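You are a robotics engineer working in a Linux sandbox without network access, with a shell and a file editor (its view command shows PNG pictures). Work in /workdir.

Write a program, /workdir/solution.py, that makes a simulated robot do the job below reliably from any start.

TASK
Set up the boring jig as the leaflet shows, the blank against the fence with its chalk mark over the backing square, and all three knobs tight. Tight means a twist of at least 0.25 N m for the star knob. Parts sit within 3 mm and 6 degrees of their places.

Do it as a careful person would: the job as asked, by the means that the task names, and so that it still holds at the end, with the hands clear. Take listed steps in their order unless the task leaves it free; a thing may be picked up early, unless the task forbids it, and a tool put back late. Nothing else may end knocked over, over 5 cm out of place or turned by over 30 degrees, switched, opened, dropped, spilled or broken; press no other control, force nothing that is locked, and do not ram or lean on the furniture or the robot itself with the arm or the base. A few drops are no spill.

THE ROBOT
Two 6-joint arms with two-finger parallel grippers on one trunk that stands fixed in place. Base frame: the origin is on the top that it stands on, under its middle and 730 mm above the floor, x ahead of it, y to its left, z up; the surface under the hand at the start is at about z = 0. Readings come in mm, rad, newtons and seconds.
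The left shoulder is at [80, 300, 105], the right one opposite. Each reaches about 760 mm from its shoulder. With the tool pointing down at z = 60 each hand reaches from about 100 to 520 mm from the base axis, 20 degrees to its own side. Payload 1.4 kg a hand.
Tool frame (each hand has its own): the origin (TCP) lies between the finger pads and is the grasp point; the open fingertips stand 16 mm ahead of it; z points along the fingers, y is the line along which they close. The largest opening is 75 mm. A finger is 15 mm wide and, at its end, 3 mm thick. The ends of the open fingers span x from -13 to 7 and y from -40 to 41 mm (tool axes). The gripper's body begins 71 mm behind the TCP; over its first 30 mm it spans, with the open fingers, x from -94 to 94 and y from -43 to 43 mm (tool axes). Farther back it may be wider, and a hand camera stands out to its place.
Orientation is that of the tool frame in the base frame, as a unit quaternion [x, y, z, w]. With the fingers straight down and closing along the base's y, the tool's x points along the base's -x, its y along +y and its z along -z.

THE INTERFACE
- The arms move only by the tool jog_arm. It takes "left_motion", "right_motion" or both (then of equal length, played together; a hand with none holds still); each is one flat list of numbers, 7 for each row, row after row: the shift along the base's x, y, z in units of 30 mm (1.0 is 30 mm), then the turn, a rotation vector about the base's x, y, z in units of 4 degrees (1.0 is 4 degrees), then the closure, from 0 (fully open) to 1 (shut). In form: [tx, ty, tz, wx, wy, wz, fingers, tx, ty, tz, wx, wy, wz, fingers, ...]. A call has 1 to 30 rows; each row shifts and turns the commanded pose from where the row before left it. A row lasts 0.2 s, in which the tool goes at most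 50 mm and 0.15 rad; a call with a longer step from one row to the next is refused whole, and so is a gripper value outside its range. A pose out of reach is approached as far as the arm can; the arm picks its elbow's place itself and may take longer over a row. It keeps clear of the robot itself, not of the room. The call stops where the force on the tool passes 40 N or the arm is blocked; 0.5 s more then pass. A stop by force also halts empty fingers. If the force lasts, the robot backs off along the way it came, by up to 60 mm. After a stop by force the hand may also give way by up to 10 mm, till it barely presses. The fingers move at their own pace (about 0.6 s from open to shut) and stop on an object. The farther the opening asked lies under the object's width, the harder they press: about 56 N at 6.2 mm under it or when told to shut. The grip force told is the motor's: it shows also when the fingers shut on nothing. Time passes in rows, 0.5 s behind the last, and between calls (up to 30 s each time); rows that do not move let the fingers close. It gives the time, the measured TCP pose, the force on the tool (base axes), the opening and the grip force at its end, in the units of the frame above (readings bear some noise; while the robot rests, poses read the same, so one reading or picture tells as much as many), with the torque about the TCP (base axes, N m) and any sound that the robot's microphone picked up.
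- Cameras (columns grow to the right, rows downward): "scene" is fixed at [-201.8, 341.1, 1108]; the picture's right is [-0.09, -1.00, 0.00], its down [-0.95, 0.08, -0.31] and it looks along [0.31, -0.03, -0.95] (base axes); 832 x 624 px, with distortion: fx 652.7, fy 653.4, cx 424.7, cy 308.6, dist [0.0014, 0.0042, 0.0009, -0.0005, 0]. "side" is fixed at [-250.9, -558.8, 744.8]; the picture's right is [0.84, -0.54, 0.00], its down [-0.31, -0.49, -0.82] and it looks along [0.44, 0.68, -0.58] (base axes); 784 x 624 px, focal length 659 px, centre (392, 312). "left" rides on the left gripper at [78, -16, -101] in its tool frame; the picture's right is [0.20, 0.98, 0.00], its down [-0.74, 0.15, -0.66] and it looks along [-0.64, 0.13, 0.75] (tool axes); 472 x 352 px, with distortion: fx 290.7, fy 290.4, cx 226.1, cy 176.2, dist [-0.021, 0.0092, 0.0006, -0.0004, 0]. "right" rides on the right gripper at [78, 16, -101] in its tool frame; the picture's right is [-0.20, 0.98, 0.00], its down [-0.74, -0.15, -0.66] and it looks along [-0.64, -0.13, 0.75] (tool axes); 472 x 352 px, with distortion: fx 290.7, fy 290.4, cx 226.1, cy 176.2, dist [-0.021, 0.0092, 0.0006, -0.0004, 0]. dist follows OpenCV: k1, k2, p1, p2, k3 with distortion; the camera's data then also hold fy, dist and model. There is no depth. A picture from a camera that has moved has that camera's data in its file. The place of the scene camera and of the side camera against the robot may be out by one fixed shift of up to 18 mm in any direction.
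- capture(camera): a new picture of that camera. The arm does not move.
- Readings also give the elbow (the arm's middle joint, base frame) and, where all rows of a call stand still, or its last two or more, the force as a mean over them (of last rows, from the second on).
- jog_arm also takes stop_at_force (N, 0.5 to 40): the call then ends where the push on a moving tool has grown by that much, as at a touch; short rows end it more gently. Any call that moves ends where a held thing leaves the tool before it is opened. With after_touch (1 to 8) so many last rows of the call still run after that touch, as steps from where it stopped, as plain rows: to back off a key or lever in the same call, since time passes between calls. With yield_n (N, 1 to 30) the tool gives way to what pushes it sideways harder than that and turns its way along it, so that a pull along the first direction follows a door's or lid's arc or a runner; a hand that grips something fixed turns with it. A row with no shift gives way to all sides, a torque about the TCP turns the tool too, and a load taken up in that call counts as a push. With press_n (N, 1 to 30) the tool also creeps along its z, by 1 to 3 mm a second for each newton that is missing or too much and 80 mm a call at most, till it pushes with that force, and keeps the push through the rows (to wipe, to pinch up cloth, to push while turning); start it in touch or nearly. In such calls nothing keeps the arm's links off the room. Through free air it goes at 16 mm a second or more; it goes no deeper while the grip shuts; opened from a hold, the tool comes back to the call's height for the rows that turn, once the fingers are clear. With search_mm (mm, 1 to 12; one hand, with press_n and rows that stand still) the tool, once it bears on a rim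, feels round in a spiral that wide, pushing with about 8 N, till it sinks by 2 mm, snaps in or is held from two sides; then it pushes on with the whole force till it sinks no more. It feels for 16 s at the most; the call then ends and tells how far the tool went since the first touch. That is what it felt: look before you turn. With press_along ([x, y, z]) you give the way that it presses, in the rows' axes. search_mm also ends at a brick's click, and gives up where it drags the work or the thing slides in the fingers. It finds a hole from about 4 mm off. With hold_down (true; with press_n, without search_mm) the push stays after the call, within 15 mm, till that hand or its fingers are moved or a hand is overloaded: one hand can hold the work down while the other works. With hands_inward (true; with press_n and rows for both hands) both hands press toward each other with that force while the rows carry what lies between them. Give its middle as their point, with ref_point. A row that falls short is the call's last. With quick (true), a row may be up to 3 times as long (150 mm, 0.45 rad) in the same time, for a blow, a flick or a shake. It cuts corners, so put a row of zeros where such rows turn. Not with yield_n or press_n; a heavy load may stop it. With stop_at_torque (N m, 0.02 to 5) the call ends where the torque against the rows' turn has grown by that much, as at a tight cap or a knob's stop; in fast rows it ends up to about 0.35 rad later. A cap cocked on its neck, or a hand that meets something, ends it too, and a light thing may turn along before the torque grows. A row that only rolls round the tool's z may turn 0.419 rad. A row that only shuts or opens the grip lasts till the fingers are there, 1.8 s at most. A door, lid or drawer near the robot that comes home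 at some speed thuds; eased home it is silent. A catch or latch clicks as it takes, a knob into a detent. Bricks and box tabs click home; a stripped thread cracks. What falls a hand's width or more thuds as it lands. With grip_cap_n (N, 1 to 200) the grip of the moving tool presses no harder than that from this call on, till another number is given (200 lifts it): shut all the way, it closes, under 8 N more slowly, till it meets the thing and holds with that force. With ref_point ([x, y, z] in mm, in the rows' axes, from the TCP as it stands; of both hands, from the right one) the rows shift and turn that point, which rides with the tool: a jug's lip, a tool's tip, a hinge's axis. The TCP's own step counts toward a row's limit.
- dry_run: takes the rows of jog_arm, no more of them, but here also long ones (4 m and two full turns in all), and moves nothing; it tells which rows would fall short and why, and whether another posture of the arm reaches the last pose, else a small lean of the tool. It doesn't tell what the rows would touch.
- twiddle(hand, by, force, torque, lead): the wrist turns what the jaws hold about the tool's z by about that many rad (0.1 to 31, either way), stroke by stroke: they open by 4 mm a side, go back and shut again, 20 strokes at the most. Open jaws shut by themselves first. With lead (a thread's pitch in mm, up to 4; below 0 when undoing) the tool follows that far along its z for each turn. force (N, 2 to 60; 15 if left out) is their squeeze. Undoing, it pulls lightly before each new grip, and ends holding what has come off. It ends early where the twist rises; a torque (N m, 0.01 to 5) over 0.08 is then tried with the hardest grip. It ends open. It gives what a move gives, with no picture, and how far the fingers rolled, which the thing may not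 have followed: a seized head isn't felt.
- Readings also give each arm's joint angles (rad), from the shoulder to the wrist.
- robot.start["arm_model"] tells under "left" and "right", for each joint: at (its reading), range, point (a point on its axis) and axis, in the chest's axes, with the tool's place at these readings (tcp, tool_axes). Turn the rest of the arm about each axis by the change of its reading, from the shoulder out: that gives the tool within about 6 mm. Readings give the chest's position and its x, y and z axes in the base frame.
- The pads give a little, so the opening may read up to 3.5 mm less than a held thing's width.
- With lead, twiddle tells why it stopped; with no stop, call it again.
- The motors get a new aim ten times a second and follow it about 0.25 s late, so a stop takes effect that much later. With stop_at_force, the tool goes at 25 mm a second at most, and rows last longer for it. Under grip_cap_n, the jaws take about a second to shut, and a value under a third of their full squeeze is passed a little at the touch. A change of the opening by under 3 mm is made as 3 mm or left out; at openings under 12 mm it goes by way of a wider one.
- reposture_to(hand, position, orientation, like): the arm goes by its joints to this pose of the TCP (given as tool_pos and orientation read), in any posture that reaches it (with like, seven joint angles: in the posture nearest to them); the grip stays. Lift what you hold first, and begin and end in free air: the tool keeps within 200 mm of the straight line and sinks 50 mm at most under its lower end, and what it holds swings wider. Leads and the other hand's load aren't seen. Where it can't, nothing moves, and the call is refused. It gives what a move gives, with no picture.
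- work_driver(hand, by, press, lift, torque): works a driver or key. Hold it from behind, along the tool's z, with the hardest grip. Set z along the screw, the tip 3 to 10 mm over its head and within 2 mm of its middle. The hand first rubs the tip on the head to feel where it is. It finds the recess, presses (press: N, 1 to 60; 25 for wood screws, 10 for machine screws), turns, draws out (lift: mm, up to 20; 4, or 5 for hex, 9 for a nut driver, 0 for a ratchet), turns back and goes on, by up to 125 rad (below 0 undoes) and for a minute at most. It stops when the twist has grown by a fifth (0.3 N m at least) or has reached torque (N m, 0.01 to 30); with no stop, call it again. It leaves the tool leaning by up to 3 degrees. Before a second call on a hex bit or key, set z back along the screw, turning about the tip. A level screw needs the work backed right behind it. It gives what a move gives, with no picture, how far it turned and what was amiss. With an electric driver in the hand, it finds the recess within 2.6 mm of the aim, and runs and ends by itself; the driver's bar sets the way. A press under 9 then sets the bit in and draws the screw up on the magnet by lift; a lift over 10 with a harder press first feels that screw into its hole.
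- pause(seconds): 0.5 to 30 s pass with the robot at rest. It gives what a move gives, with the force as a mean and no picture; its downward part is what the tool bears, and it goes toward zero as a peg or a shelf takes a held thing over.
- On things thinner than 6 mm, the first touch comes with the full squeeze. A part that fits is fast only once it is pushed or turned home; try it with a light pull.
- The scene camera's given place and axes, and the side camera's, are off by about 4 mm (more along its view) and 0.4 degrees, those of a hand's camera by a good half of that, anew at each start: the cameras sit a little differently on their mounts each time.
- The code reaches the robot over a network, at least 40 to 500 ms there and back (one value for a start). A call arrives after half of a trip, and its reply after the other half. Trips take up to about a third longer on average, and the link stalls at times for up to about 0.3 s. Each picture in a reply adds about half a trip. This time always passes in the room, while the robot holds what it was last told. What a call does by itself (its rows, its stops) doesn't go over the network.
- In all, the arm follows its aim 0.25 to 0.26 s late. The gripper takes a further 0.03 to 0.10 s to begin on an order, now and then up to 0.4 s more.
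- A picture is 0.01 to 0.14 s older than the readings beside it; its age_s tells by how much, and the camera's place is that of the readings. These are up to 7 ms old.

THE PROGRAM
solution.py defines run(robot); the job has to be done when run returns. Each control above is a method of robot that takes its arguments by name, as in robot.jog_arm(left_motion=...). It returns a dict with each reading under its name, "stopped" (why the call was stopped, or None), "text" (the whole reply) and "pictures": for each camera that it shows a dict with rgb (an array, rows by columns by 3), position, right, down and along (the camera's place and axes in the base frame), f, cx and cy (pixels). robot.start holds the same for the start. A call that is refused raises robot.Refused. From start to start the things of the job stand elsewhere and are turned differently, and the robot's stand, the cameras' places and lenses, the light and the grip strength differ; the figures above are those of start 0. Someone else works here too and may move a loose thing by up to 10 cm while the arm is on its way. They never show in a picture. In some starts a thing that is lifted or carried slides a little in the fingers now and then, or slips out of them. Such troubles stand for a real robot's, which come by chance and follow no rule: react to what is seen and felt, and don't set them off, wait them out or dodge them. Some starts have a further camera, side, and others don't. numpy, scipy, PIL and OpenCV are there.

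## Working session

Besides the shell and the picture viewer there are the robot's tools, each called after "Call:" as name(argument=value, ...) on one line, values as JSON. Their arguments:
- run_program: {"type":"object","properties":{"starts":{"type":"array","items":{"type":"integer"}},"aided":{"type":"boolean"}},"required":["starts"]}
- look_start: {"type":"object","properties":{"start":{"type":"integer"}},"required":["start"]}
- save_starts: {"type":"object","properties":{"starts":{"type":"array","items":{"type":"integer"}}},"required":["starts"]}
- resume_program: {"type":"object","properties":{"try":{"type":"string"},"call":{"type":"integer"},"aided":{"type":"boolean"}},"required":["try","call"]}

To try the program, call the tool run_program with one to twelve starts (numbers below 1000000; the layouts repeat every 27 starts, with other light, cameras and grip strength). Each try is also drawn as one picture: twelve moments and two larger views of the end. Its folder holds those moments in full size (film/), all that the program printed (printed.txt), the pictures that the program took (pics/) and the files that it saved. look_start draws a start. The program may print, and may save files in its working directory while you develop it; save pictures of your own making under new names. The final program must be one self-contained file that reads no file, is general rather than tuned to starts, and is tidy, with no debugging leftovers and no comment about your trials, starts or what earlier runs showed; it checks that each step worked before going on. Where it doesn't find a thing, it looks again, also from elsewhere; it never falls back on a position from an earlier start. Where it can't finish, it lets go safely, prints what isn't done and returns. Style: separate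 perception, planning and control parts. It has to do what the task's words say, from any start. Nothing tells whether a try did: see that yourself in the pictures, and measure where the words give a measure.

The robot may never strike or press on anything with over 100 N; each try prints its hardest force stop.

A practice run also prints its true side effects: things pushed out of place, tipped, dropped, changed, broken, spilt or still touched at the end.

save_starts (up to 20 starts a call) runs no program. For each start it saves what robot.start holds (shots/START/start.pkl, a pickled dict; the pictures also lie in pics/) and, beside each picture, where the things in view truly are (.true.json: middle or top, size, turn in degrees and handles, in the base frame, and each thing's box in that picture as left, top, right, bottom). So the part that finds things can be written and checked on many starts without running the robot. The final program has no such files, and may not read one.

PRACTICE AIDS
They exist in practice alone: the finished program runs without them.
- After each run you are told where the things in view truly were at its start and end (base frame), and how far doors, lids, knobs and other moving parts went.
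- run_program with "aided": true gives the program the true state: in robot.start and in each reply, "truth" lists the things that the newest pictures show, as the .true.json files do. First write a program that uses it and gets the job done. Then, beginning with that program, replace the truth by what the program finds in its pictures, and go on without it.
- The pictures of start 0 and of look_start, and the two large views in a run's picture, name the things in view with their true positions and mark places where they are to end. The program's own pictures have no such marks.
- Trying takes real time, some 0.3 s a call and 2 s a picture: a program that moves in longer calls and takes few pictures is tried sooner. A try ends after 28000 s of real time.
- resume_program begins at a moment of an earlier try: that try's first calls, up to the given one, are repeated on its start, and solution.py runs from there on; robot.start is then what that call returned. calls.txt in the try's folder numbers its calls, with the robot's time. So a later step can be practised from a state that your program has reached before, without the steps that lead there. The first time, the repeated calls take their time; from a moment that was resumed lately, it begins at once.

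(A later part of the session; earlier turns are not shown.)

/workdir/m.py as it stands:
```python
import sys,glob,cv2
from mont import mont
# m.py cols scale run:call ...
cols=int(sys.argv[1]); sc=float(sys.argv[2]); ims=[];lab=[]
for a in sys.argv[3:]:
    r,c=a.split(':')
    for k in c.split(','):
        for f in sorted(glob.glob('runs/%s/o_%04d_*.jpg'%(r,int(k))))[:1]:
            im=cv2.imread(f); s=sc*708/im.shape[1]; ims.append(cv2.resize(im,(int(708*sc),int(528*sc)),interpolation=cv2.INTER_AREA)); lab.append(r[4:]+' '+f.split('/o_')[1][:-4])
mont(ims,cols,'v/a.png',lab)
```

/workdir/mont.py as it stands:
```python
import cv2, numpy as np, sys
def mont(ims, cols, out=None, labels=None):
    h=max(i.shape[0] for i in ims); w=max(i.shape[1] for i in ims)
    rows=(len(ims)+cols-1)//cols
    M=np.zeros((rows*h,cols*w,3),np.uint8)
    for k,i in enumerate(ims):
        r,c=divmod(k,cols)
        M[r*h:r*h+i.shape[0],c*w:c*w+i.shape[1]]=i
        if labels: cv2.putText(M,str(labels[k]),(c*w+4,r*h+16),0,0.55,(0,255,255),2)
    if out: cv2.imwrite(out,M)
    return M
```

Call:
run_program(starts=[205,208,210,214,189,190,200,202,207,194,209,212])

```text
start 205: the program ran to its end; ended at 2245 s after 719 calls; force stops 0; side effects: none; picture: runs/030_start205/film.png
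truly, at the start (base frame, mm): backing square middle [210.0, -154.0, 6.0], turned -71.0 degrees; beech fence middle [428.0, 21.0, 15.0], turned -87.0 degrees; washer middle [319.0, 319.0, 25.0], turned -88.0 degrees; stop pin middle [443.0, 434.0, 18.0], turned 106.0 degrees; washer middle [269.0, 317.0, 25.0], turned -88.0 degrees; stop pin middle [99.0, -6.0, 18.0], turned -86.0 degrees; opener blank middle [258.0, -310.0, 11.0], turned 89.0 degrees; heel block middle [133.0, -189.0, 13.0], turned -141.0 degrees; clamp bar middle [431.0, -192.0, 7.0], turned -145.0 degrees; star knob middle [412.0, 362.0, 14.0], turned 112.0 degrees; star knob middle [492.0, 307.0, 12.0], turned 124.0 degrees; star knob middle [365.0, 236.0, 27.0], turned -180.0 degrees; knob board middle [328.0, 287.0, 14.0], turned -88.0 degrees; cross screwdriver middle [338.0, -425.0, 15.0], turned 0.0 degrees; stop holder middle [208.0, 285.0, 10.0], turned -90.0 degrees; cast opener middle [258.0, -515.0, 17.0], turned 0.0 degrees
truly, at the end (base frame, mm): backing square middle [289.0, 79.0, 32.0], turned 0.0 degrees; beech fence middle [332.0, 50.0, 53.0], turned -90.0 degrees; washer middle [333.0, 164.0, 69.0], turned -118.0 degrees; stop pin middle [289.0, -31.0, 40.0], turned 30.0 degrees; stop pin middle [289.0, 121.0, 40.0], turned 139.0 degrees; opener blank middle [258.0, -310.0, 11.0], turned 89.0 degrees; heel block middle [212.0, -40.0, 50.0], turned 155.0 degrees; clamp bar middle [431.0, -192.0, 7.0], turned -145.0 degrees; star knob middle [412.0, 362.0, 14.0], turned 112.0 degrees; star knob middle [333.0, 165.0, 83.0], turned -73.0 degrees; star knob middle [332.0, -65.0, 83.0], turned -17.0 degrees; cast opener middle [258.0, -515.0, 17.0], turned 0.0 degrees; stop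 holder middle [208.0, 285.0, 10.0], turned -90.0 degrees; cross screwdriver middle [338.0, -425.0, 15.0], turned 0.0 degrees; knob board middle [328.0, 287.0, 14.0], turned -88.0 degrees; cross screw middle [463.0, -598.0, 24.0], turned -90.0 degrees
Trying again: the heel block does not come down.
Trying again: the heel block is not where it was.
Trying again: no heel block is to be seen.
Trying again: no heel block is to be seen.
Trying again: no heel block is to be seen.
Trying again: no heel block is to be seen.
Stopped: the heel block is not where it was. Not done: heel block, blank, clamp bar, clamp star knob.

start 208: the program ran to its end; ended at 1289 s after 614 calls; force stops 0; side effects: none; picture: runs/030_start208/film.png
truly, at the start (base frame, mm): backing square middle [171.0, -148.0, 6.0], turned -161.0 degrees; beech fence middle [467.0, 161.0, 15.0], turned 102.0 degrees; washer middle [333.0, 494.0, 25.0], turned -95.0 degrees; stop pin middle [474.0, 535.0, 18.0], turned -42.0 degrees; washer middle [283.0, 498.0, 25.0], turned -95.0 degrees; stop pin middle [129.0, 368.0, 18.0], turned -112.0 degrees; opener blank middle [342.0, -150.0, 11.0], turned -83.0 degrees; heel block middle [291.0, -12.0, 13.0], turned -98.0 degrees; clamp bar middle [461.0, -62.0, 7.0], turned 63.0 degrees; star knob middle [470.0, 446.0, 12.0], turned 7.0 degrees; star knob middle [391.0, 407.0, 27.0], turned 19.0 degrees; star knob middle [328.0, 430.0, 27.0], turned -95.0 degrees; cross screwdriver middle [338.0, -275.0, 15.0], turned 0.0 degrees; cast opener middle [258.0, -365.0, 17.0], turned 0.0 degrees; cross screw middle [463.0, -448.0, 24.0], turned -90.0 degrees; stop holder middle [208.0, 435.0, 10.0], turned -90.0 degrees
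truly, at the end (base frame, mm): backing square middle [288.0, 230.0, 32.0], turned -90.0 degrees; beech fence middle [332.0, 200.0, 53.0], turned 90.0 degrees; washer middle [331.0, 85.0, 69.0], turned -155.0 degrees; stop pin middle [289.0, 271.0, 40.0], turned -86.0 degrees; washer middle [332.0, 315.0, 69.0], turned -140.0 degrees; stop pin middle [288.0, 120.0, 40.0], turned 82.0 degrees; opener blank middle [289.0, 195.0, 49.0], turned -90.0 degrees; heel block middle [209.0, 166.0, 47.0], turned -90.0 degrees; clamp bar middle [243.0, 165.0, 67.0], turned 90.0 degrees; star knob middle [332.0, 315.0, 83.0], turned 172.0 degrees; star knob middle [243.0, 165.0, 86.0], turned 148.0 degrees; star knob middle [331.0, 85.0, 83.0], turned 44.0 degrees; stop holder middle [208.0, 435.0, 10.0], turned -90.0 degrees; cast opener middle [258.0, -365.0, 17.0], turned 0.0 degrees; knob board middle [338.0, 462.0, 14.0], turned -95.0 degrees; oak backboard middle [318.0, -600.0, 41.0], turned -90.0 degrees
Trying again: the fence has moved.
The jig is set up.

start 210: the program ran to its end; ended at 1323 s after 595 calls; force stops 0; side effects: none; picture: runs/030_start210/film.png
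truly, at the start (base frame, mm): backing square middle [207.0, -113.0, 6.0], turned 24.0 degrees; beech fence middle [409.0, 154.0, 15.0], turned -92.0 degrees; washer middle [335.0, 427.0, 25.0], turned -90.0 degrees; stop pin middle [134.0, 182.0, 18.0], turned -90.0 degrees; washer middle [285.0, 427.0, 25.0], turned -90.0 degrees; stop pin middle [120.0, 412.0, 18.0], turned 22.0 degrees; opener blank middle [297.0, -212.0, 11.0], turned 155.0 degrees; heel block middle [408.0, -151.0, 13.0], turned 17.0 degrees; clamp bar middle [367.0, -54.0, 7.0], turned 57.0 degrees; star knob middle [460.0, 415.0, 12.0], turned 180.0 degrees; star knob middle [438.0, 361.0, 15.0], turned 130.0 degrees; star knob middle [295.0, 356.0, 27.0], turned 166.0 degrees; cross screwdriver middle [338.0, -325.0, 15.0], turned 0.0 degrees; cast opener middle [258.0, -415.0, 17.0], turned 0.0 degrees; cross screw middle [463.0, -498.0, 24.0], turned -90.0 degrees; stop holder middle [208.0, 385.0, 10.0], turned -90.0 degrees
truly, at the end (base frame, mm): backing square middle [289.0, 180.0, 32.0], turned 90.0 degrees; beech fence middle [332.0, 151.0, 53.0], turned -91.0 degrees; washer middle [331.0, 36.0, 69.0], turned -164.0 degrees; stop pin middle [290.0, 222.0, 40.0], turned 167.0 degrees; washer middle [333.0, 265.0, 69.0], turned -122.0 degrees; stop pin middle [288.0, 70.0, 40.0], turned -129.0 degrees; opener blank middle [289.0, 145.0, 49.0], turned -91.0 degrees; heel block middle [210.0, 116.0, 47.0], turned 89.0 degrees; clamp bar middle [244.0, 116.0, 67.0], turned 90.0 degrees; star knob middle [334.0, 265.0, 83.0], turned -17.0 degrees; star knob middle [244.0, 116.0, 86.0], turned -95.0 degrees; star knob middle [332.0, 35.0, 83.0], turned -14.0 degrees; cast opener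 middle [258.0, -415.0, 17.0], turned 0.0 degrees; stop holder middle [208.0, 385.0, 10.0], turned -90.0 degrees; knob board middle [343.0, 395.0, 14.0], turned -90.0 degrees; cross screwdriver middle [338.0, -325.0, 15.0], turned 0.0 degrees
The jig is set up.

start 214: the program ran to its end; ended at 1482 s after 614 calls; force stops 0; side effects: none; picture: runs/030_start214/film.png
truly, at the start (base frame, mm): backing square middle [97.0, 35.0, 6.0], turned 11.0 degrees; beech fence middle [447.0, 199.0, 15.0], turned 97.0 degrees; washer middle [350.0, 488.0, 25.0], turned -88.0 degrees; stop pin middle [128.0, 196.0, 18.0], turned 179.0 degrees; washer middle [300.0, 487.0, 25.0], turned -88.0 degrees; stop pin middle [133.0, 367.0, 18.0], turned 75.0 degrees; opener blank middle [196.0, -97.0, 11.0], turned 14.0 degrees; heel block middle [464.0, 5.0, 13.0], turned 158.0 degrees; clamp bar middle [389.0, -18.0, 7.0], turned -167.0 degrees; star knob middle [369.0, 549.0, 12.0], turned -139.0 degrees; star knob middle [494.0, 448.0, 12.0], turned -162.0 degrees; star knob middle [352.0, 424.0, 27.0], turned -88.0 degrees; cross screwdriver middle [338.0, -275.0, 15.0], turned 0.0 degrees; cast opener middle [258.0, -365.0, 17.0], turned 0.0 degrees; cross screw middle [463.0, -448.0, 24.0], turned -90.0 degrees; screw block middle [463.0, -470.0, 11.0], turned -90.0 degrees
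truly, at the end (base frame, mm): backing square middle [288.0, 230.0, 32.0], turned 90.0 degrees; beech fence middle [331.0, 199.0, 53.0], turned 90.0 degrees; washer middle [331.0, 314.0, 69.0], turned -118.0 degrees; stop pin middle [288.0, 270.0, 40.0], turned 116.0 degrees; washer middle [330.0, 85.0, 69.0], turned -163.0 degrees; stop pin middle [288.0, 119.0, 40.0], turned -90.0 degrees; opener blank middle [288.0, 194.0, 49.0], turned -90.0 degrees; heel block middle [209.0, 165.0, 47.0], turned 90.0 degrees; clamp bar middle [242.0, 165.0, 67.0], turned -90.0 degrees; star knob middle [243.0, 165.0, 86.0], turned -25.0 degrees; star knob middle [332.0, 314.0, 83.0], turned -14.0 degrees; star knob middle [331.0, 84.0, 83.0], turned 45.0 degrees; stop holder middle [208.0, 435.0, 10.0], turned -90.0 degrees; cast opener middle [258.0, -365.0, 17.0], turned 0.0 degrees; knob board middle [359.0, 457.0, 14.0], turned -88.0 degrees; oak backboard middle [318.0, -600.0, 41.0], turned -90.0 degrees
Trying again: the fence has slipped.
Trying again: the arm was stopped on its way.
The jig is set up.

start 189: the program ran to its end; ended at 1244 s after 575 calls; force stops 0; side effects: none; picture: runs/030_start189/film.png
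truly, at the start (base frame, mm): backing square middle [171.0, 40.0, 6.0], turned -85.0 degrees; beech fence middle [369.0, 344.0, 15.0], turned -85.0 degrees; washer middle [267.0, 607.0, 25.0], turned -86.0 degrees; stop pin middle [104.0, 613.0, 18.0], turned -111.0 degrees; washer middle [217.0, 604.0, 25.0], turned -86.0 degrees; stop pin middle [75.0, 560.0, 10.0], turned 146.0 degrees; opener blank middle [295.0, 62.0, 11.0], turned -11.0 degrees; heel block middle [187.0, -104.0, 13.0], turned 69.0 degrees; clamp bar middle [356.0, -50.0, 7.0], turned 27.0 degrees; star knob middle [413.0, 613.0, 12.0], turned -4.0 degrees; star knob middle [425.0, 546.0, 12.0], turned -1.0 degrees; star knob middle [304.0, 550.0, 27.0], turned 74.0 degrees; cross screw middle [413.0, -348.0, 24.0], turned -90.0 degrees; screw block middle [413.0, -370.0, 11.0], turned -90.0 degrees; cross screw middle [413.0, -392.0, 24.0], turned -90.0 degrees; jig leaflet middle [536.0, 248.0, 133.0], turned -87.0 degrees
truly, at the end (base frame, mm): backing square middle [238.0, 330.0, 32.0], turned 0.0 degrees; beech fence middle [281.0, 300.0, 53.0], turned -90.0 degrees; washer middle [281.0, 185.0, 69.0], turned -161.0 degrees; stop pin middle [238.0, 371.0, 40.0], turned -145.0 degrees; washer middle [282.0, 415.0, 69.0], turned -131.0 degrees; stop pin middle [238.0, 219.0, 40.0], turned 150.0 degrees; opener blank middle [238.0, 294.0, 49.0], turned -90.0 degrees; heel block middle [159.0, 265.0, 47.0], turned -90.0 degrees; clamp bar middle [192.0, 265.0, 67.0], turned 90.0 degrees; star knob middle [282.0, 415.0, 83.0], turned 166.0 degrees; star knob middle [281.0, 185.0, 83.0], turned 166.0 degrees; star knob middle [193.0, 265.0, 86.0], turned -160.0 degrees; cross screw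 middle [413.0, -348.0, 24.0], turned -90.0 degrees; screw block middle [413.0, -370.0, 11.0], turned -90.0 degrees; cross screw middle [413.0, -392.0, 24.0], turned -90.0 degrees; cross screwdriver middle [288.0, -175.0, 15.0], turned 0.0 degrees
The jig is set up.

start 190: the program ran to its end; ended at 1726 s after 703 calls; force stops 0; side effects: none; picture: runs/030_start190/film.png
truly, at the start (base frame, mm): backing square middle [277.0, -305.0, 6.0], turned -44.0 degrees; beech fence middle [431.0, -70.0, 15.0], turned -94.0 degrees; washer middle [343.0, 238.0, 25.0], turned -99.0 degrees; stop pin middle [18.0, 91.0, 18.0], turned 26.0 degrees; washer middle [293.0, 246.0, 25.0], turned -99.0 degrees; stop pin middle [119.0, 66.0, 18.0], turned -4.0 degrees; opener blank middle [280.0, -423.0, 11.0], turned 127.0 degrees; heel block middle [14.0, -101.0, 13.0], turned 135.0 degrees; clamp bar middle [403.0, -302.0, 7.0], turned 81.0 degrees; star knob middle [485.0, 201.0, 12.0], turned 155.0 degrees; star knob middle [405.0, 144.0, 27.0], turned 163.0 degrees; star knob middle [328.0, 161.0, 27.0], turned 35.0 degrees; knob board middle [345.0, 205.0, 14.0], turned -99.0 degrees; stop holder middle [208.0, 185.0, 10.0], turned -90.0 degrees; cross screwdriver middle [338.0, -525.0, 15.0], turned 0.0 degrees; jig leaflet middle [612.0, -109.0, 133.0], turned -93.0 degrees
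truly, at the end (base frame, mm): backing square middle [289.0, -21.0, 32.0], turned -1.0 degrees; beech fence middle [333.0, -50.0, 53.0], turned -90.0 degrees; washer middle [331.0, -165.0, 69.0], turned -144.0 degrees; stop pin middle [289.0, 21.0, 40.0], turned 85.0 degrees; washer middle [333.0, 65.0, 69.0], turned -129.0 degrees; stop pin middle [288.0, -131.0, 40.0], turned 11.0 degrees; opener blank middle [289.0, -56.0, 49.0], turned -90.0 degrees; heel block middle [209.0, -85.0, 47.0], turned -90.0 degrees; clamp bar middle [244.0, -86.0, 67.0], turned 90.0 degrees; star knob middle [333.0, 65.0, 83.0], turned -14.0 degrees; star knob middle [331.0, -165.0, 83.0], turned -75.0 degrees; star knob middle [243.0, -85.0, 86.0], turned -161.0 degrees; cross screwdriver middle [338.0, -525.0, 15.0], turned 0.0 degrees; knob board middle [346.0, 202.0, 14.0], turned -100.0 degrees; cast opener middle [258.0, -615.0, 17.0], turned 0.0 degrees; stop holder middle [208.0, 185.0, 10.0], turned -90.0 degrees
The jig is set up.

start 200: the program ran to its end; ended at 1389 s after 605 calls; force stops 0; side effects: none; picture: runs/030_start200/film.png
truly, at the start (base frame, mm): backing square middle [-4.0, 179.0, 6.0], turned -77.0 degrees; beech fence middle [373.0, 218.0, 15.0], turned -94.0 degrees; washer middle [268.0, 605.0, 25.0], turned -89.0 degrees; stop pin middle [131.0, 633.0, 18.0], turned 12.0 degrees; washer middle [218.0, 604.0, 25.0], turned -89.0 degrees; stop pin middle [314.0, 692.0, 18.0], turned -42.0 degrees; opener blank middle [201.0, 49.0, 11.0], turned -80.0 degrees; heel block middle [145.0, -98.0, 13.0], turned 156.0 degrees; clamp bar middle [109.0, 10.0, 7.0], turned 158.0 degrees; star knob middle [429.0, 588.0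, 12.0], turned 89.0 degrees; star knob middle [419.0, 504.0, 12.0], turned -180.0 degrees; star knob middle [269.0, 541.0, 27.0], turned -89.0 degrees; cross screw middle [413.0, -348.0, 24.0], turned -90.0 degrees; screw block middle [413.0, -370.0, 11.0], turned -90.0 degrees; cross screw middle [413.0, -392.0, 24.0], turned -90.0 degrees; jig leaflet middle [571.0, 290.0, 133.0], turned -94.0 degrees
truly, at the end (base frame, mm): backing square middle [237.0, 330.0, 32.0], turned 0.0 degrees; beech fence middle [280.0, 300.0, 53.0], turned -90.0 degrees; washer middle [281.0, 185.0, 69.0], turned -178.0 degrees; stop pin middle [238.0, 370.0, 40.0], turned 11.0 degrees; washer middle [281.0, 415.0, 69.0], turned -135.0 degrees; stop pin middle [237.0, 219.0, 40.0], turned -148.0 degrees; opener blank middle [237.0, 294.0, 49.0], turned -90.0 degrees; heel block middle [158.0, 265.0, 47.0], turned -90.0 degrees; clamp bar middle [192.0, 265.0, 67.0], turned 90.0 degrees; star knob middle [281.0, 415.0, 83.0], turned -68.0 degrees; star knob middle [281.0, 185.0, 83.0], turned -16.0 degrees; star knob middle [192.0, 265.0, 86.0], turned 19.0 degrees; stop holder middle [158.0, 535.0, 10.0], turned -90.0 degrees; oak backboard middle [268.0, -500.0, 41.0], turned -90.0 degrees; knob board middle [276.0, 573.0, 14.0], turned -89.0 degrees; jig base middle [227.0, 300.0, 41.0], turned -90.0 degrees
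The jig is set up.

start 202: the program ran to its end; ended at 1793 s after 727 calls; force stops 0; side effects: none; picture: runs/030_start202/film.png
truly, at the start (base frame, mm): backing square middle [83.0, -157.0, 6.0], turned -179.0 degrees; beech fence middle [441.0, -63.0, 15.0], turned -77.0 degrees; washer middle [329.0, 234.0, 25.0], turned -95.0 degrees; stop pin middle [320.0, 302.0, 18.0], turned 125.0 degrees; washer middle [279.0, 238.0, 25.0], turned -95.0 degrees; stop pin middle [66.0, -67.0, 18.0], turned 108.0 degrees; opener blank middle [270.0, -332.0, 11.0], turned 9.0 degrees; heel block middle [387.0, -271.0, 13.0], turned 21.0 degrees; clamp bar middle [457.0, -314.0, 7.0], turned -3.0 degrees; star knob middle [471.0, 224.0, 12.0], turned -76.0 degrees; star knob middle [468.0, 127.0, 12.0], turned 177.0 degrees; star knob middle [373.0, 190.0, 27.0], turned 86.0 degrees; knob board middle [334.0, 201.0, 14.0], turned -95.0 degrees; stop holder middle [208.0, 185.0, 10.0], turned -90.0 degrees; cross screwdriver middle [338.0, -525.0, 15.0], turned 0.0 degrees; jig base middle [278.0, -50.0, 41.0], turned -90.0 degrees
truly, at the end (base frame, mm): backing square middle [290.0, -20.0, 32.0], turned 179.0 degrees; beech fence middle [333.0, -51.0, 53.0], turned -91.0 degrees; washer middle [332.0, -165.0, 69.0], turned -141.0 degrees; stop pin middle [290.0, 21.0, 40.0], turned 80.0 degrees; washer middle [334.0, 64.0, 69.0], turned -126.0 degrees; stop pin middle [289.0, -131.0, 40.0], turned -118.0 degrees; opener blank middle [290.0, -55.0, 49.0], turned -91.0 degrees; heel block middle [210.0, -84.0, 47.0], turned 89.0 degrees; clamp bar middle [244.0, -85.0, 67.0], turned 89.0 degrees; star knob middle [332.0, -165.0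, 83.0], turned 44.0 degrees; star knob middle [334.0, 65.0, 83.0], turned -15.0 degrees; star knob middle [244.0, -84.0, 86.0], turned -159.0 degrees; cross screwdriver middle [338.0, -525.0, 15.0], turned 0.0 degrees; cast opener middle [258.0, -615.0, 17.0], turned 0.0 degrees; knob board middle [333.0, 201.0, 14.0], turned -95.0 degrees; stop holder middle [208.0, 185.0, 10.0], turned -90.0 degrees
Trying again: the fence has moved.
Trying again: the washer is not under the hand.
Trying again: there is no free way for the arm.
The jig is set up.

start 207: the program ran to its end; ended at 1589 s after 734 calls; force stops 0; side effects: none; picture: runs/030_start207/film.png
truly, at the start (base frame, mm): backing square middle [93.0, -97.0, 6.0], turned -108.0 degrees; beech fence middle [420.0, 153.0, 15.0], turned -94.0 degrees; washer middle [321.0, 430.0, 25.0], turned -89.0 degrees; stop pin middle [465.0, 393.0, 18.0], turned -23.0 degrees; washer middle [271.0, 429.0, 25.0], turned -89.0 degrees; stop pin middle [113.0, 178.0, 18.0], turned -17.0 degrees; opener blank middle [303.0, -202.0, 11.0], turned 55.0 degrees; heel block middle [286.0, -73.0, 13.0], turned 17.0 degrees; clamp bar middle [374.0, -81.0, 7.0], turned 93.0 degrees; star knob middle [372.0, 496.0, 15.0], turned 113.0 degrees; star knob middle [460.0, 338.0, 12.0], turned 172.0 degrees; star knob middle [288.0, 371.0, 27.0], turned 169.0 degrees; cross screwdriver middle [338.0, -325.0, 15.0], turned 0.0 degrees; stop holder middle [208.0, 385.0, 10.0], turned -90.0 degrees; cast opener middle [258.0, -415.0, 17.0], turned 0.0 degrees; knob board middle [330.0, 398.0, 14.0], turned -89.0 degrees
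truly, at the end (base frame, mm): backing square middle [291.0, 181.0, 32.0], turned -91.0 degrees; beech fence middle [334.0, 151.0, 53.0], turned -91.0 degrees; washer middle [332.0, 37.0, 69.0], turned -164.0 degrees; stop pin middle [292.0, 222.0, 40.0], turned -67.0 degrees; washer middle [336.0, 266.0, 69.0], turned -135.0 degrees; stop pin middle [290.0, 71.0, 40.0], turned -141.0 degrees; opener blank middle [291.0, 146.0, 49.0], turned -91.0 degrees; heel block middle [212.0, 118.0, 47.0], turned 89.0 degrees; clamp bar middle [245.0, 117.0, 67.0], turned 89.0 degrees; star knob middle [245.0, 117.0, 86.0], turned -160.0 degrees; star knob middle [336.0, 266.0, 83.0], turned -17.0 degrees; star knob middle [332.0, 36.0, 83.0], turned -77.0 degrees; stop holder middle [208.0, 385.0, 10.0], turned -90.0 degrees; cast opener middle [258.0, -415.0, 17.0], turned 0.0 degrees; knob board middle [330.0, 398.0, 14.0], turned -89.0 degrees; cross screwdriver middle [338.0, -325.0, 15.0], turned 0.0 degrees
Trying again: the heel block does not go into its place.
The jig is set up.

start 194: the program ran to its end; ended at 1293 s after 579 calls; force stops 0; side effects: none; picture: runs/030_start194/film.png
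truly, at the start (base frame, mm): backing square middle [29.0, -155.0, 6.0], turned 169.0 degrees; beech fence middle [369.0, -21.0, 15.0], turned -87.0 degrees; washer middle [267.0, 298.0, 25.0], turned -91.0 degrees; stop pin middle [387.0, 168.0, 18.0], turned -171.0 degrees; washer middle [217.0, 299.0, 25.0], turned -91.0 degrees; stop pin middle [101.0, -6.0, 18.0], turned -149.0 degrees; opener blank middle [224.0, -303.0, 11.0], turned -145.0 degrees; heel block middle [435.0, -237.0, 13.0], turned 25.0 degrees; clamp bar middle [364.0, -322.0, 7.0], turned -77.0 degrees; star knob middle [408.0, 286.0, 12.0], turned 141.0 degrees; star knob middle [326.0, 233.0, 27.0], turned -91.0 degrees; star knob middle [266.0, 234.0, 27.0], turned -91.0 degrees; knob board middle [275.0, 266.0, 14.0], turned -91.0 degrees; cross screwdriver middle [288.0, -475.0, 15.0], turned 0.0 degrees; stop holder middle [158.0, 235.0, 10.0], turned -90.0 degrees; jig leaflet middle [561.0, 26.0, 133.0], turned -89.0 degrees
truly, at the end (base frame, mm): backing square middle [238.0, 29.0, 32.0], turned 180.0 degrees; beech fence middle [281.0, 0.0, 53.0], turned -90.0 degrees; washer middle [282.0, -116.0, 69.0], turned -150.0 degrees; stop pin middle [239.0, 71.0, 40.0], turned 125.0 degrees; washer middle [282.0, 114.0, 69.0], turned -120.0 degrees; stop pin middle [237.0, -81.0, 40.0], turned 31.0 degrees; opener blank middle [238.0, -4.0, 49.0], turned -90.0 degrees; heel block middle [159.0, -35.0, 47.0], turned 90.0 degrees; clamp bar middle [193.0, -35.0, 67.0], turned -90.0 degrees; star knob middle [282.0, 115.0, 83.0], turned -134.0 degrees; star knob middle [281.0, -115.0, 83.0], turned 43.0 degrees; star knob middle [193.0, -35.0, 86.0], turned 38.0 degrees; cross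 screwdriver middle [288.0, -475.0, 15.0], turned 0.0 degrees; cast opener middle [208.0, -565.0, 17.0], turned 0.0 degrees; knob board middle [275.0, 266.0, 14.0], turned -91.0 degrees; stop holder middle [158.0, 235.0, 10.0], turned -90.0 degrees
The jig is set up.

start 209: the program ran to its end; ended at 1444 s after 605 calls; force stops 0; side effects: none; picture: runs/030_start209/film.png
truly, at the start (base frame, mm): backing square middle [228.0, -156.0, 6.0], turned 45.0 degrees; beech fence middle [400.0, 76.0, 15.0], turned -82.0 degrees; washer middle [285.0, 327.0, 25.0], turned -90.0 degrees; stop pin middle [166.0, 406.0, 18.0], turned -34.0 degrees; washer middle [235.0, 327.0, 25.0], turned -90.0 degrees; stop pin middle [29.0, 135.0, 18.0], turned -71.0 degrees; opener blank middle [189.0, -244.0, 11.0], turned 12.0 degrees; heel block middle [90.0, -87.0, 13.0], turned 59.0 degrees; clamp bar middle [348.0, -213.0, 7.0], turned -33.0 degrees; star knob middle [403.0, 380.0, 12.0], turned -128.0 degrees; star knob middle [416.0, 306.0, 12.0], turned -164.0 degrees; star knob middle [345.0, 291.0, 27.0], turned 4.0 degrees; knob board middle [293.0, 295.0, 14.0], turned -90.0 degrees; cross screwdriver middle [288.0, -425.0, 15.0], turned 0.0 degrees; jig leaflet middle [569.0, 159.0, 133.0], turned -93.0 degrees; stop holder middle [158.0, 285.0, 10.0], turned -90.0 degrees
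truly, at the end (base frame, mm): backing square middle [238.0, 81.0, 32.0], turned 89.0 degrees; beech fence middle [282.0, 51.0, 53.0], turned -91.0 degrees; washer middle [280.0, -64.0, 69.0], turned -151.0 degrees; stop pin middle [239.0, 122.0, 40.0], turned -124.0 degrees; washer middle [283.0, 166.0, 69.0], turned -136.0 degrees; stop pin middle [237.0, -30.0, 40.0], turned -177.0 degrees; opener blank middle [238.0, 46.0, 49.0], turned -91.0 degrees; heel block middle [159.0, 16.0, 47.0], turned 89.0 degrees; clamp bar middle [193.0, 16.0, 67.0], turned -91.0 degrees; star knob middle [283.0, 165.0, 83.0], turned -14.0 degrees; star knob middle [280.0, -65.0, 83.0], turned -10.0 degrees; star knob middle [192.0, 16.0, 86.0], turned 157.0 degrees; cast opener middle [208.0, -515.0, 17.0], turned 0.0 degrees; stop holder middle [158.0, 285.0, 10.0], turned -90.0 degrees; cross screwdriver middle [288.0, -425.0, 15.0], turned 0.0 degrees; knob board middle [293.0, 295.0, 14.0], turned -90.0 degrees
Trying again: the right hand's camera did not find the base.
The jig is set up.

start 212: the program ran to its end; ended at 1223 s after 530 calls; force stops 0; side effects: none; picture: runs/030_start212/film.png
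truly, at the start (base frame, mm): backing square middle [293.0, -1.0, 6.0], turned -108.0 degrees; beech fence middle [449.0, 220.0, 15.0], turned -89.0 degrees; washer middle [351.0, 549.0, 25.0], turned -57.0 degrees; stop pin middle [101.0, 512.0, 18.0], turned 86.0 degrees; washer middle [309.0, 521.0, 25.0], turned -57.0 degrees; stop pin middle [148.0, 509.0, 18.0], turned 132.0 degrees; opener blank middle [142.0, -140.0, 11.0], turned -25.0 degrees; heel block middle [465.0, 0.0, 13.0], turned 150.0 degrees; clamp bar middle [44.0, 113.0, 7.0], turned -167.0 degrees; star knob middle [420.0, 595.0, 27.0], turned 128.0 degrees; star knob middle [473.0, 489.0, 19.0], turned -154.0 degrees; star knob middle [340.0, 454.0, 27.0], turned -130.0 degrees; cross screwdriver middle [338.0, -225.0, 15.0], turned 0.0 degrees; cross screw middle [463.0, -398.0, 24.0], turned -90.0 degrees; stop holder middle [208.0, 485.0, 10.0], turned -90.0 degrees; cast opener middle [258.0, -315.0, 17.0], turned 0.0 degrees
truly, at the end (base frame, mm): backing square middle [289.0, 281.0, 32.0], turned -91.0 degrees; beech fence middle [332.0, 250.0, 53.0], turned -90.0 degrees; washer middle [333.0, 365.0, 69.0], turned -88.0 degrees; stop pin middle [290.0, 321.0, 40.0], turned 24.0 degrees; washer middle [332.0, 135.0, 69.0], turned -133.0 degrees; stop pin middle [288.0, 169.0, 40.0], turned 28.0 degrees; opener blank middle [289.0, 245.0, 49.0], turned -90.0 degrees; heel block middle [209.0, 216.0, 47.0], turned 90.0 degrees; clamp bar middle [243.0, 216.0, 67.0], turned -90.0 degrees; star knob middle [333.0, 365.0, 83.0], turned -135.0 degrees; star knob middle [243.0, 216.0, 86.0], turned -80.0 degrees; star knob middle [331.0, 135.0, 83.0], turned -16.0 degrees; stop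 holder middle [208.0, 485.0, 10.0], turned -90.0 degrees; oak backboard middle [318.0, -550.0, 41.0], turned -90.0 degrees; cast opener middle [258.0, -315.0, 17.0], turned 0.0 degrees; knob board middle [380.0, 531.0, 14.0], turned -58.0 degrees
The jig is set up.
```

```bash
cd /workdir; grep -n "STEP heel" runs/030_start205/log.txt; awk '/STEP heel/{p=1} p' runs/030_start205/log.txt | grep -v 'travel\|settle' | cut -c1-170 | head -90
```

```text
360:414/1058 STEP heel block
414/1058 STEP heel block
418/1075   examine heel block [1.11 0.65 0.75 1.08 0.63 0.75] [ 2.45 -0.61  1.13 -0.01 -0.06  0.59]
419/1075     dry run right hand would fall short: row 7, 8, 9 (row 7: the arm would meet the robot's body; shor
420/1075     dry run right hand would fall short: row 8, 9 (row 8: the arm would meet the robot's body; short b
421/1075     dry run right hand would fall short: row 7, 8, 9 (row 7: the arm would meet the robot's body; shor
422/1075     dry run left hand would fall short: row 5, 6, 7, 8, 9 (row 5: the arm would meet the other arm; sh
423/1075     dry run right hand would fall short: row 7, 8, 9 (row 7: the arm would meet the robot's body; shor
424/1075     dry run right hand would fall short: row 8, 9 (row 8: the arm would meet the robot's body; short b
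425/1075     dry run right hand would fall short: row 8, 9 (row 8: the arm would meet the robot's body; short b
426/1075     dry run left hand would fall short: row 5, 6, 7, 8, 9 (row 5: the arm would meet the other arm; sh
427/1075     dry run left hand would fall short: row 5, 6, 7, 8, 9 (row 5: the arm would meet the other arm; sh
428/1075     dry run left hand would fall short: row 5, 6, 7, 8, 9 (row 5: the arm would meet the other arm; sh
429/1075     dry run right hand would fall short: row 7, 8, 9 (row 7: the arm would meet the robot's body; shor
430/1075     dry run every row is in reach
431/1075     dry run right hand would fall short: row 8, 9 (row 8: the arm would meet the robot's body; short b
432/1075     dry run left hand would fall short: row 7 (row 7: the arm would meet the other arm; short by 9.0 m
433/1075     dry run left hand would fall short: row 6, 7, 8, 9 (row 6: the arm would meet the other arm; short
434/1075     dry run right hand would fall short: row 7, 8, 9 (row 7: the arm would meet the robot's body; shor
435/1075     dry run right hand would fall short: row 8, 9 (row 8: the arm would meet the robot's body; short b
436/1075     dry run right hand would fall short: row 7, 8, 9 (row 7: the arm would meet the robot's body; shor
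437/1075     dry run left hand would fall short: row 5, 6, 7, 8, 9 (row 5: the arm would meet the other arm; sh
438/1075     dry run right hand would fall short: row 7, 8, 9 (row 7: the arm would meet the robot's body; shor
439/1075     dry run every row is in reach
439/1075  plan right -12 0.79 39 False 0.0 [103. -48.  13.]
441/1088   examine heel block [0.99 0.58 0.79 0.98 0.57 0.79] [-0.81 -0.12  0.08 -0.02  0.02 -0.04]
445/1097     creep [-0.6  -0.66 -0.  ] [ 0.8  0.4 -0.2]
446/1098     gripped 23.2 24 57.5
449/1104   in hand 0.37 93 [-0.12 -0.08  0.19] [ 0.07 -0.46  0.06]
449/1104   or slid 0.63 85 [-2.32 -0.15 -5.56] [ -0.19 -18.31   0.48]
450/1108     lower [-1.64  0.37 33.56] [ 2.   2.6 13.8]
450/1108 FREE HAND 23.0 Trouble('the heel block does not come down')
450/1108     pull [0. 0. 0.] [ 2.   2.6 13.8] 0.18 23.0
451/1110    stopped: stopped in row 3 (right hand): the force on the tool changed by as much as was asked; the commanded pose now lies on the row's line, as far along as 
453/1113 TROUBLE the heel block does not come down
454/1114    stopped: None 76.67 [-0.1 -0.2  0.4]
454/1114    adrift [ 1.77 -0.76  0.27] [-0.1 -0.2  0.4]
455/1115    rested [1.04 0.38 1.2 ]
457/1120   examine heel block [0.35 0.38 0.36 0.18 0.18 0.38] [-16.58  13.4  -35.68  -0.48   1.87 -25.39]
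457/1120   examine heel block [0.35 0.38 0.36 0.18 0.18 0.38] [-16.58  13.4  -35.68  -0.48   1.87 -25.39]
459/1127   examine heel block [0.33 0.4  0.32 0.06 0.09 0.26] [-15.85  12.96 -35.87  -0.49   1.84 -24.51]
459/1127   examine heel block [0.33 0.4  0.32 0.25 0.2  0.47] [-15.85  12.96 -35.87  -0.49   1.84 -24.51]
459/1127 TROUBLE the heel block is not where it was
461/1135   search ['heel block']
462/1135   search ['heel block']
465/1158   search ['heel block']
466/1158   search ['heel block']
468/1174   search ['heel block']
470/1179   search ['heel block']
473/1192   search ['heel block']
475/1200   search ['heel block']
477/1210   search ['heel block']
479/1219   search ['heel block']
481/1227   search ['heel block']
483/1235   search ['heel block']
486/1248   search ['heel block']
489/1263   search ['heel block']
491/1270   search ['heel block']
493/1276   search ['heel block']
495/1284   search ['heel block']
497/1294   search ['heel block']
499/1302   search ['heel block']
502/1315   search ['heel block']
505/1330   search ['heel block']
507/1338   search ['heel block']
509/1344   search ['heel block']
511/1354   search ['heel block']
513/1361   search ['heel block']
515/1367   search ['heel block']
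518/1378   search ['heel block']
518/1378 TROUBLE no heel block is to be seen
521/1390   search ['heel block']
522/1390   search ['heel block']
525/1413   search ['heel block']
526/1413   search ['heel block']
528/1429   search ['heel block']
530/1435   search ['heel block']
533/1448   search ['heel block']
535/1456   search ['heel block']
537/1466   search ['heel block']
539/1475   search ['heel block']
541/1484   search ['heel block']
544/1496   search ['heel block']
547/1511   search ['heel block']
549/1518   search ['heel block']
551/1527   search ['heel block']
553/1532   search ['heel block']
555/1541   search ['heel block']
557/1549   search ['heel block']
559/1557   search ['heel block']
562/1571   search ['heel block']
```

```bash
cd /workdir && awk -F/ '$1+0>=445 && $1+0<=456' runs/030_start205/log.txt | cut -c1-200; ls runs/030_start205/o_04[4-6]*; python3 m.py 3 1 030_start205:441,449,457,459,461,462
```

```text
445/1097     creep [-0.6  -0.66 -0.  ] [ 0.8  0.4 -0.2]
446/1098     gripped 23.2 24 57.5
448/1104     travel 9 [ 1.41 -0.42  0.27]
449/1104   in hand 0.37 93 [-0.12 -0.08  0.19] [ 0.07 -0.46  0.06]
449/1104   or slid 0.63 85 [-2.32 -0.15 -5.56] [ -0.19 -18.31   0.48]
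450/1108     lower [-1.64  0.37 33.56] [ 2.   2.6 13.8]
450/1108 FREE HAND 23.0 Trouble('the heel block does not come down')
450/1108     pull [0. 0. 0.] [ 2.   2.6 13.8] 0.18 23.0
451/1110    stopped: stopped in row 3 (right hand): the force on the tool changed by as much as was asked; the commanded pose now lies on the row's line, as far along as the tool got 36.7 [ 0.  -0.9  
453/1113 TROUBLE the heel block does not come down
454/1114    stopped: None 76.67 [-0.1 -0.2  0.4]
454/1114    adrift [ 1.77 -0.76  0.27] [-0.1 -0.2  0.4]
455/1115    rested [1.04 0.38 1.2 ]
456/1120     travel 13 [ 1.13 -0.28  2.01]
runs/030_start205/o_0441_study.jpg
runs/030_start205/o_0449_sight.jpg
runs/030_start205/o_0457_study.jpg
runs/030_start205/o_0459_study.jpg
runs/030_start205/o_0461_search.jpg
runs/030_start205/o_0462_search.jpg
runs/030_start205/o_0465_search.jpg
runs/030_start205/o_0466_search.jpg
runs/030_start205/o_0468_search.jpg
```

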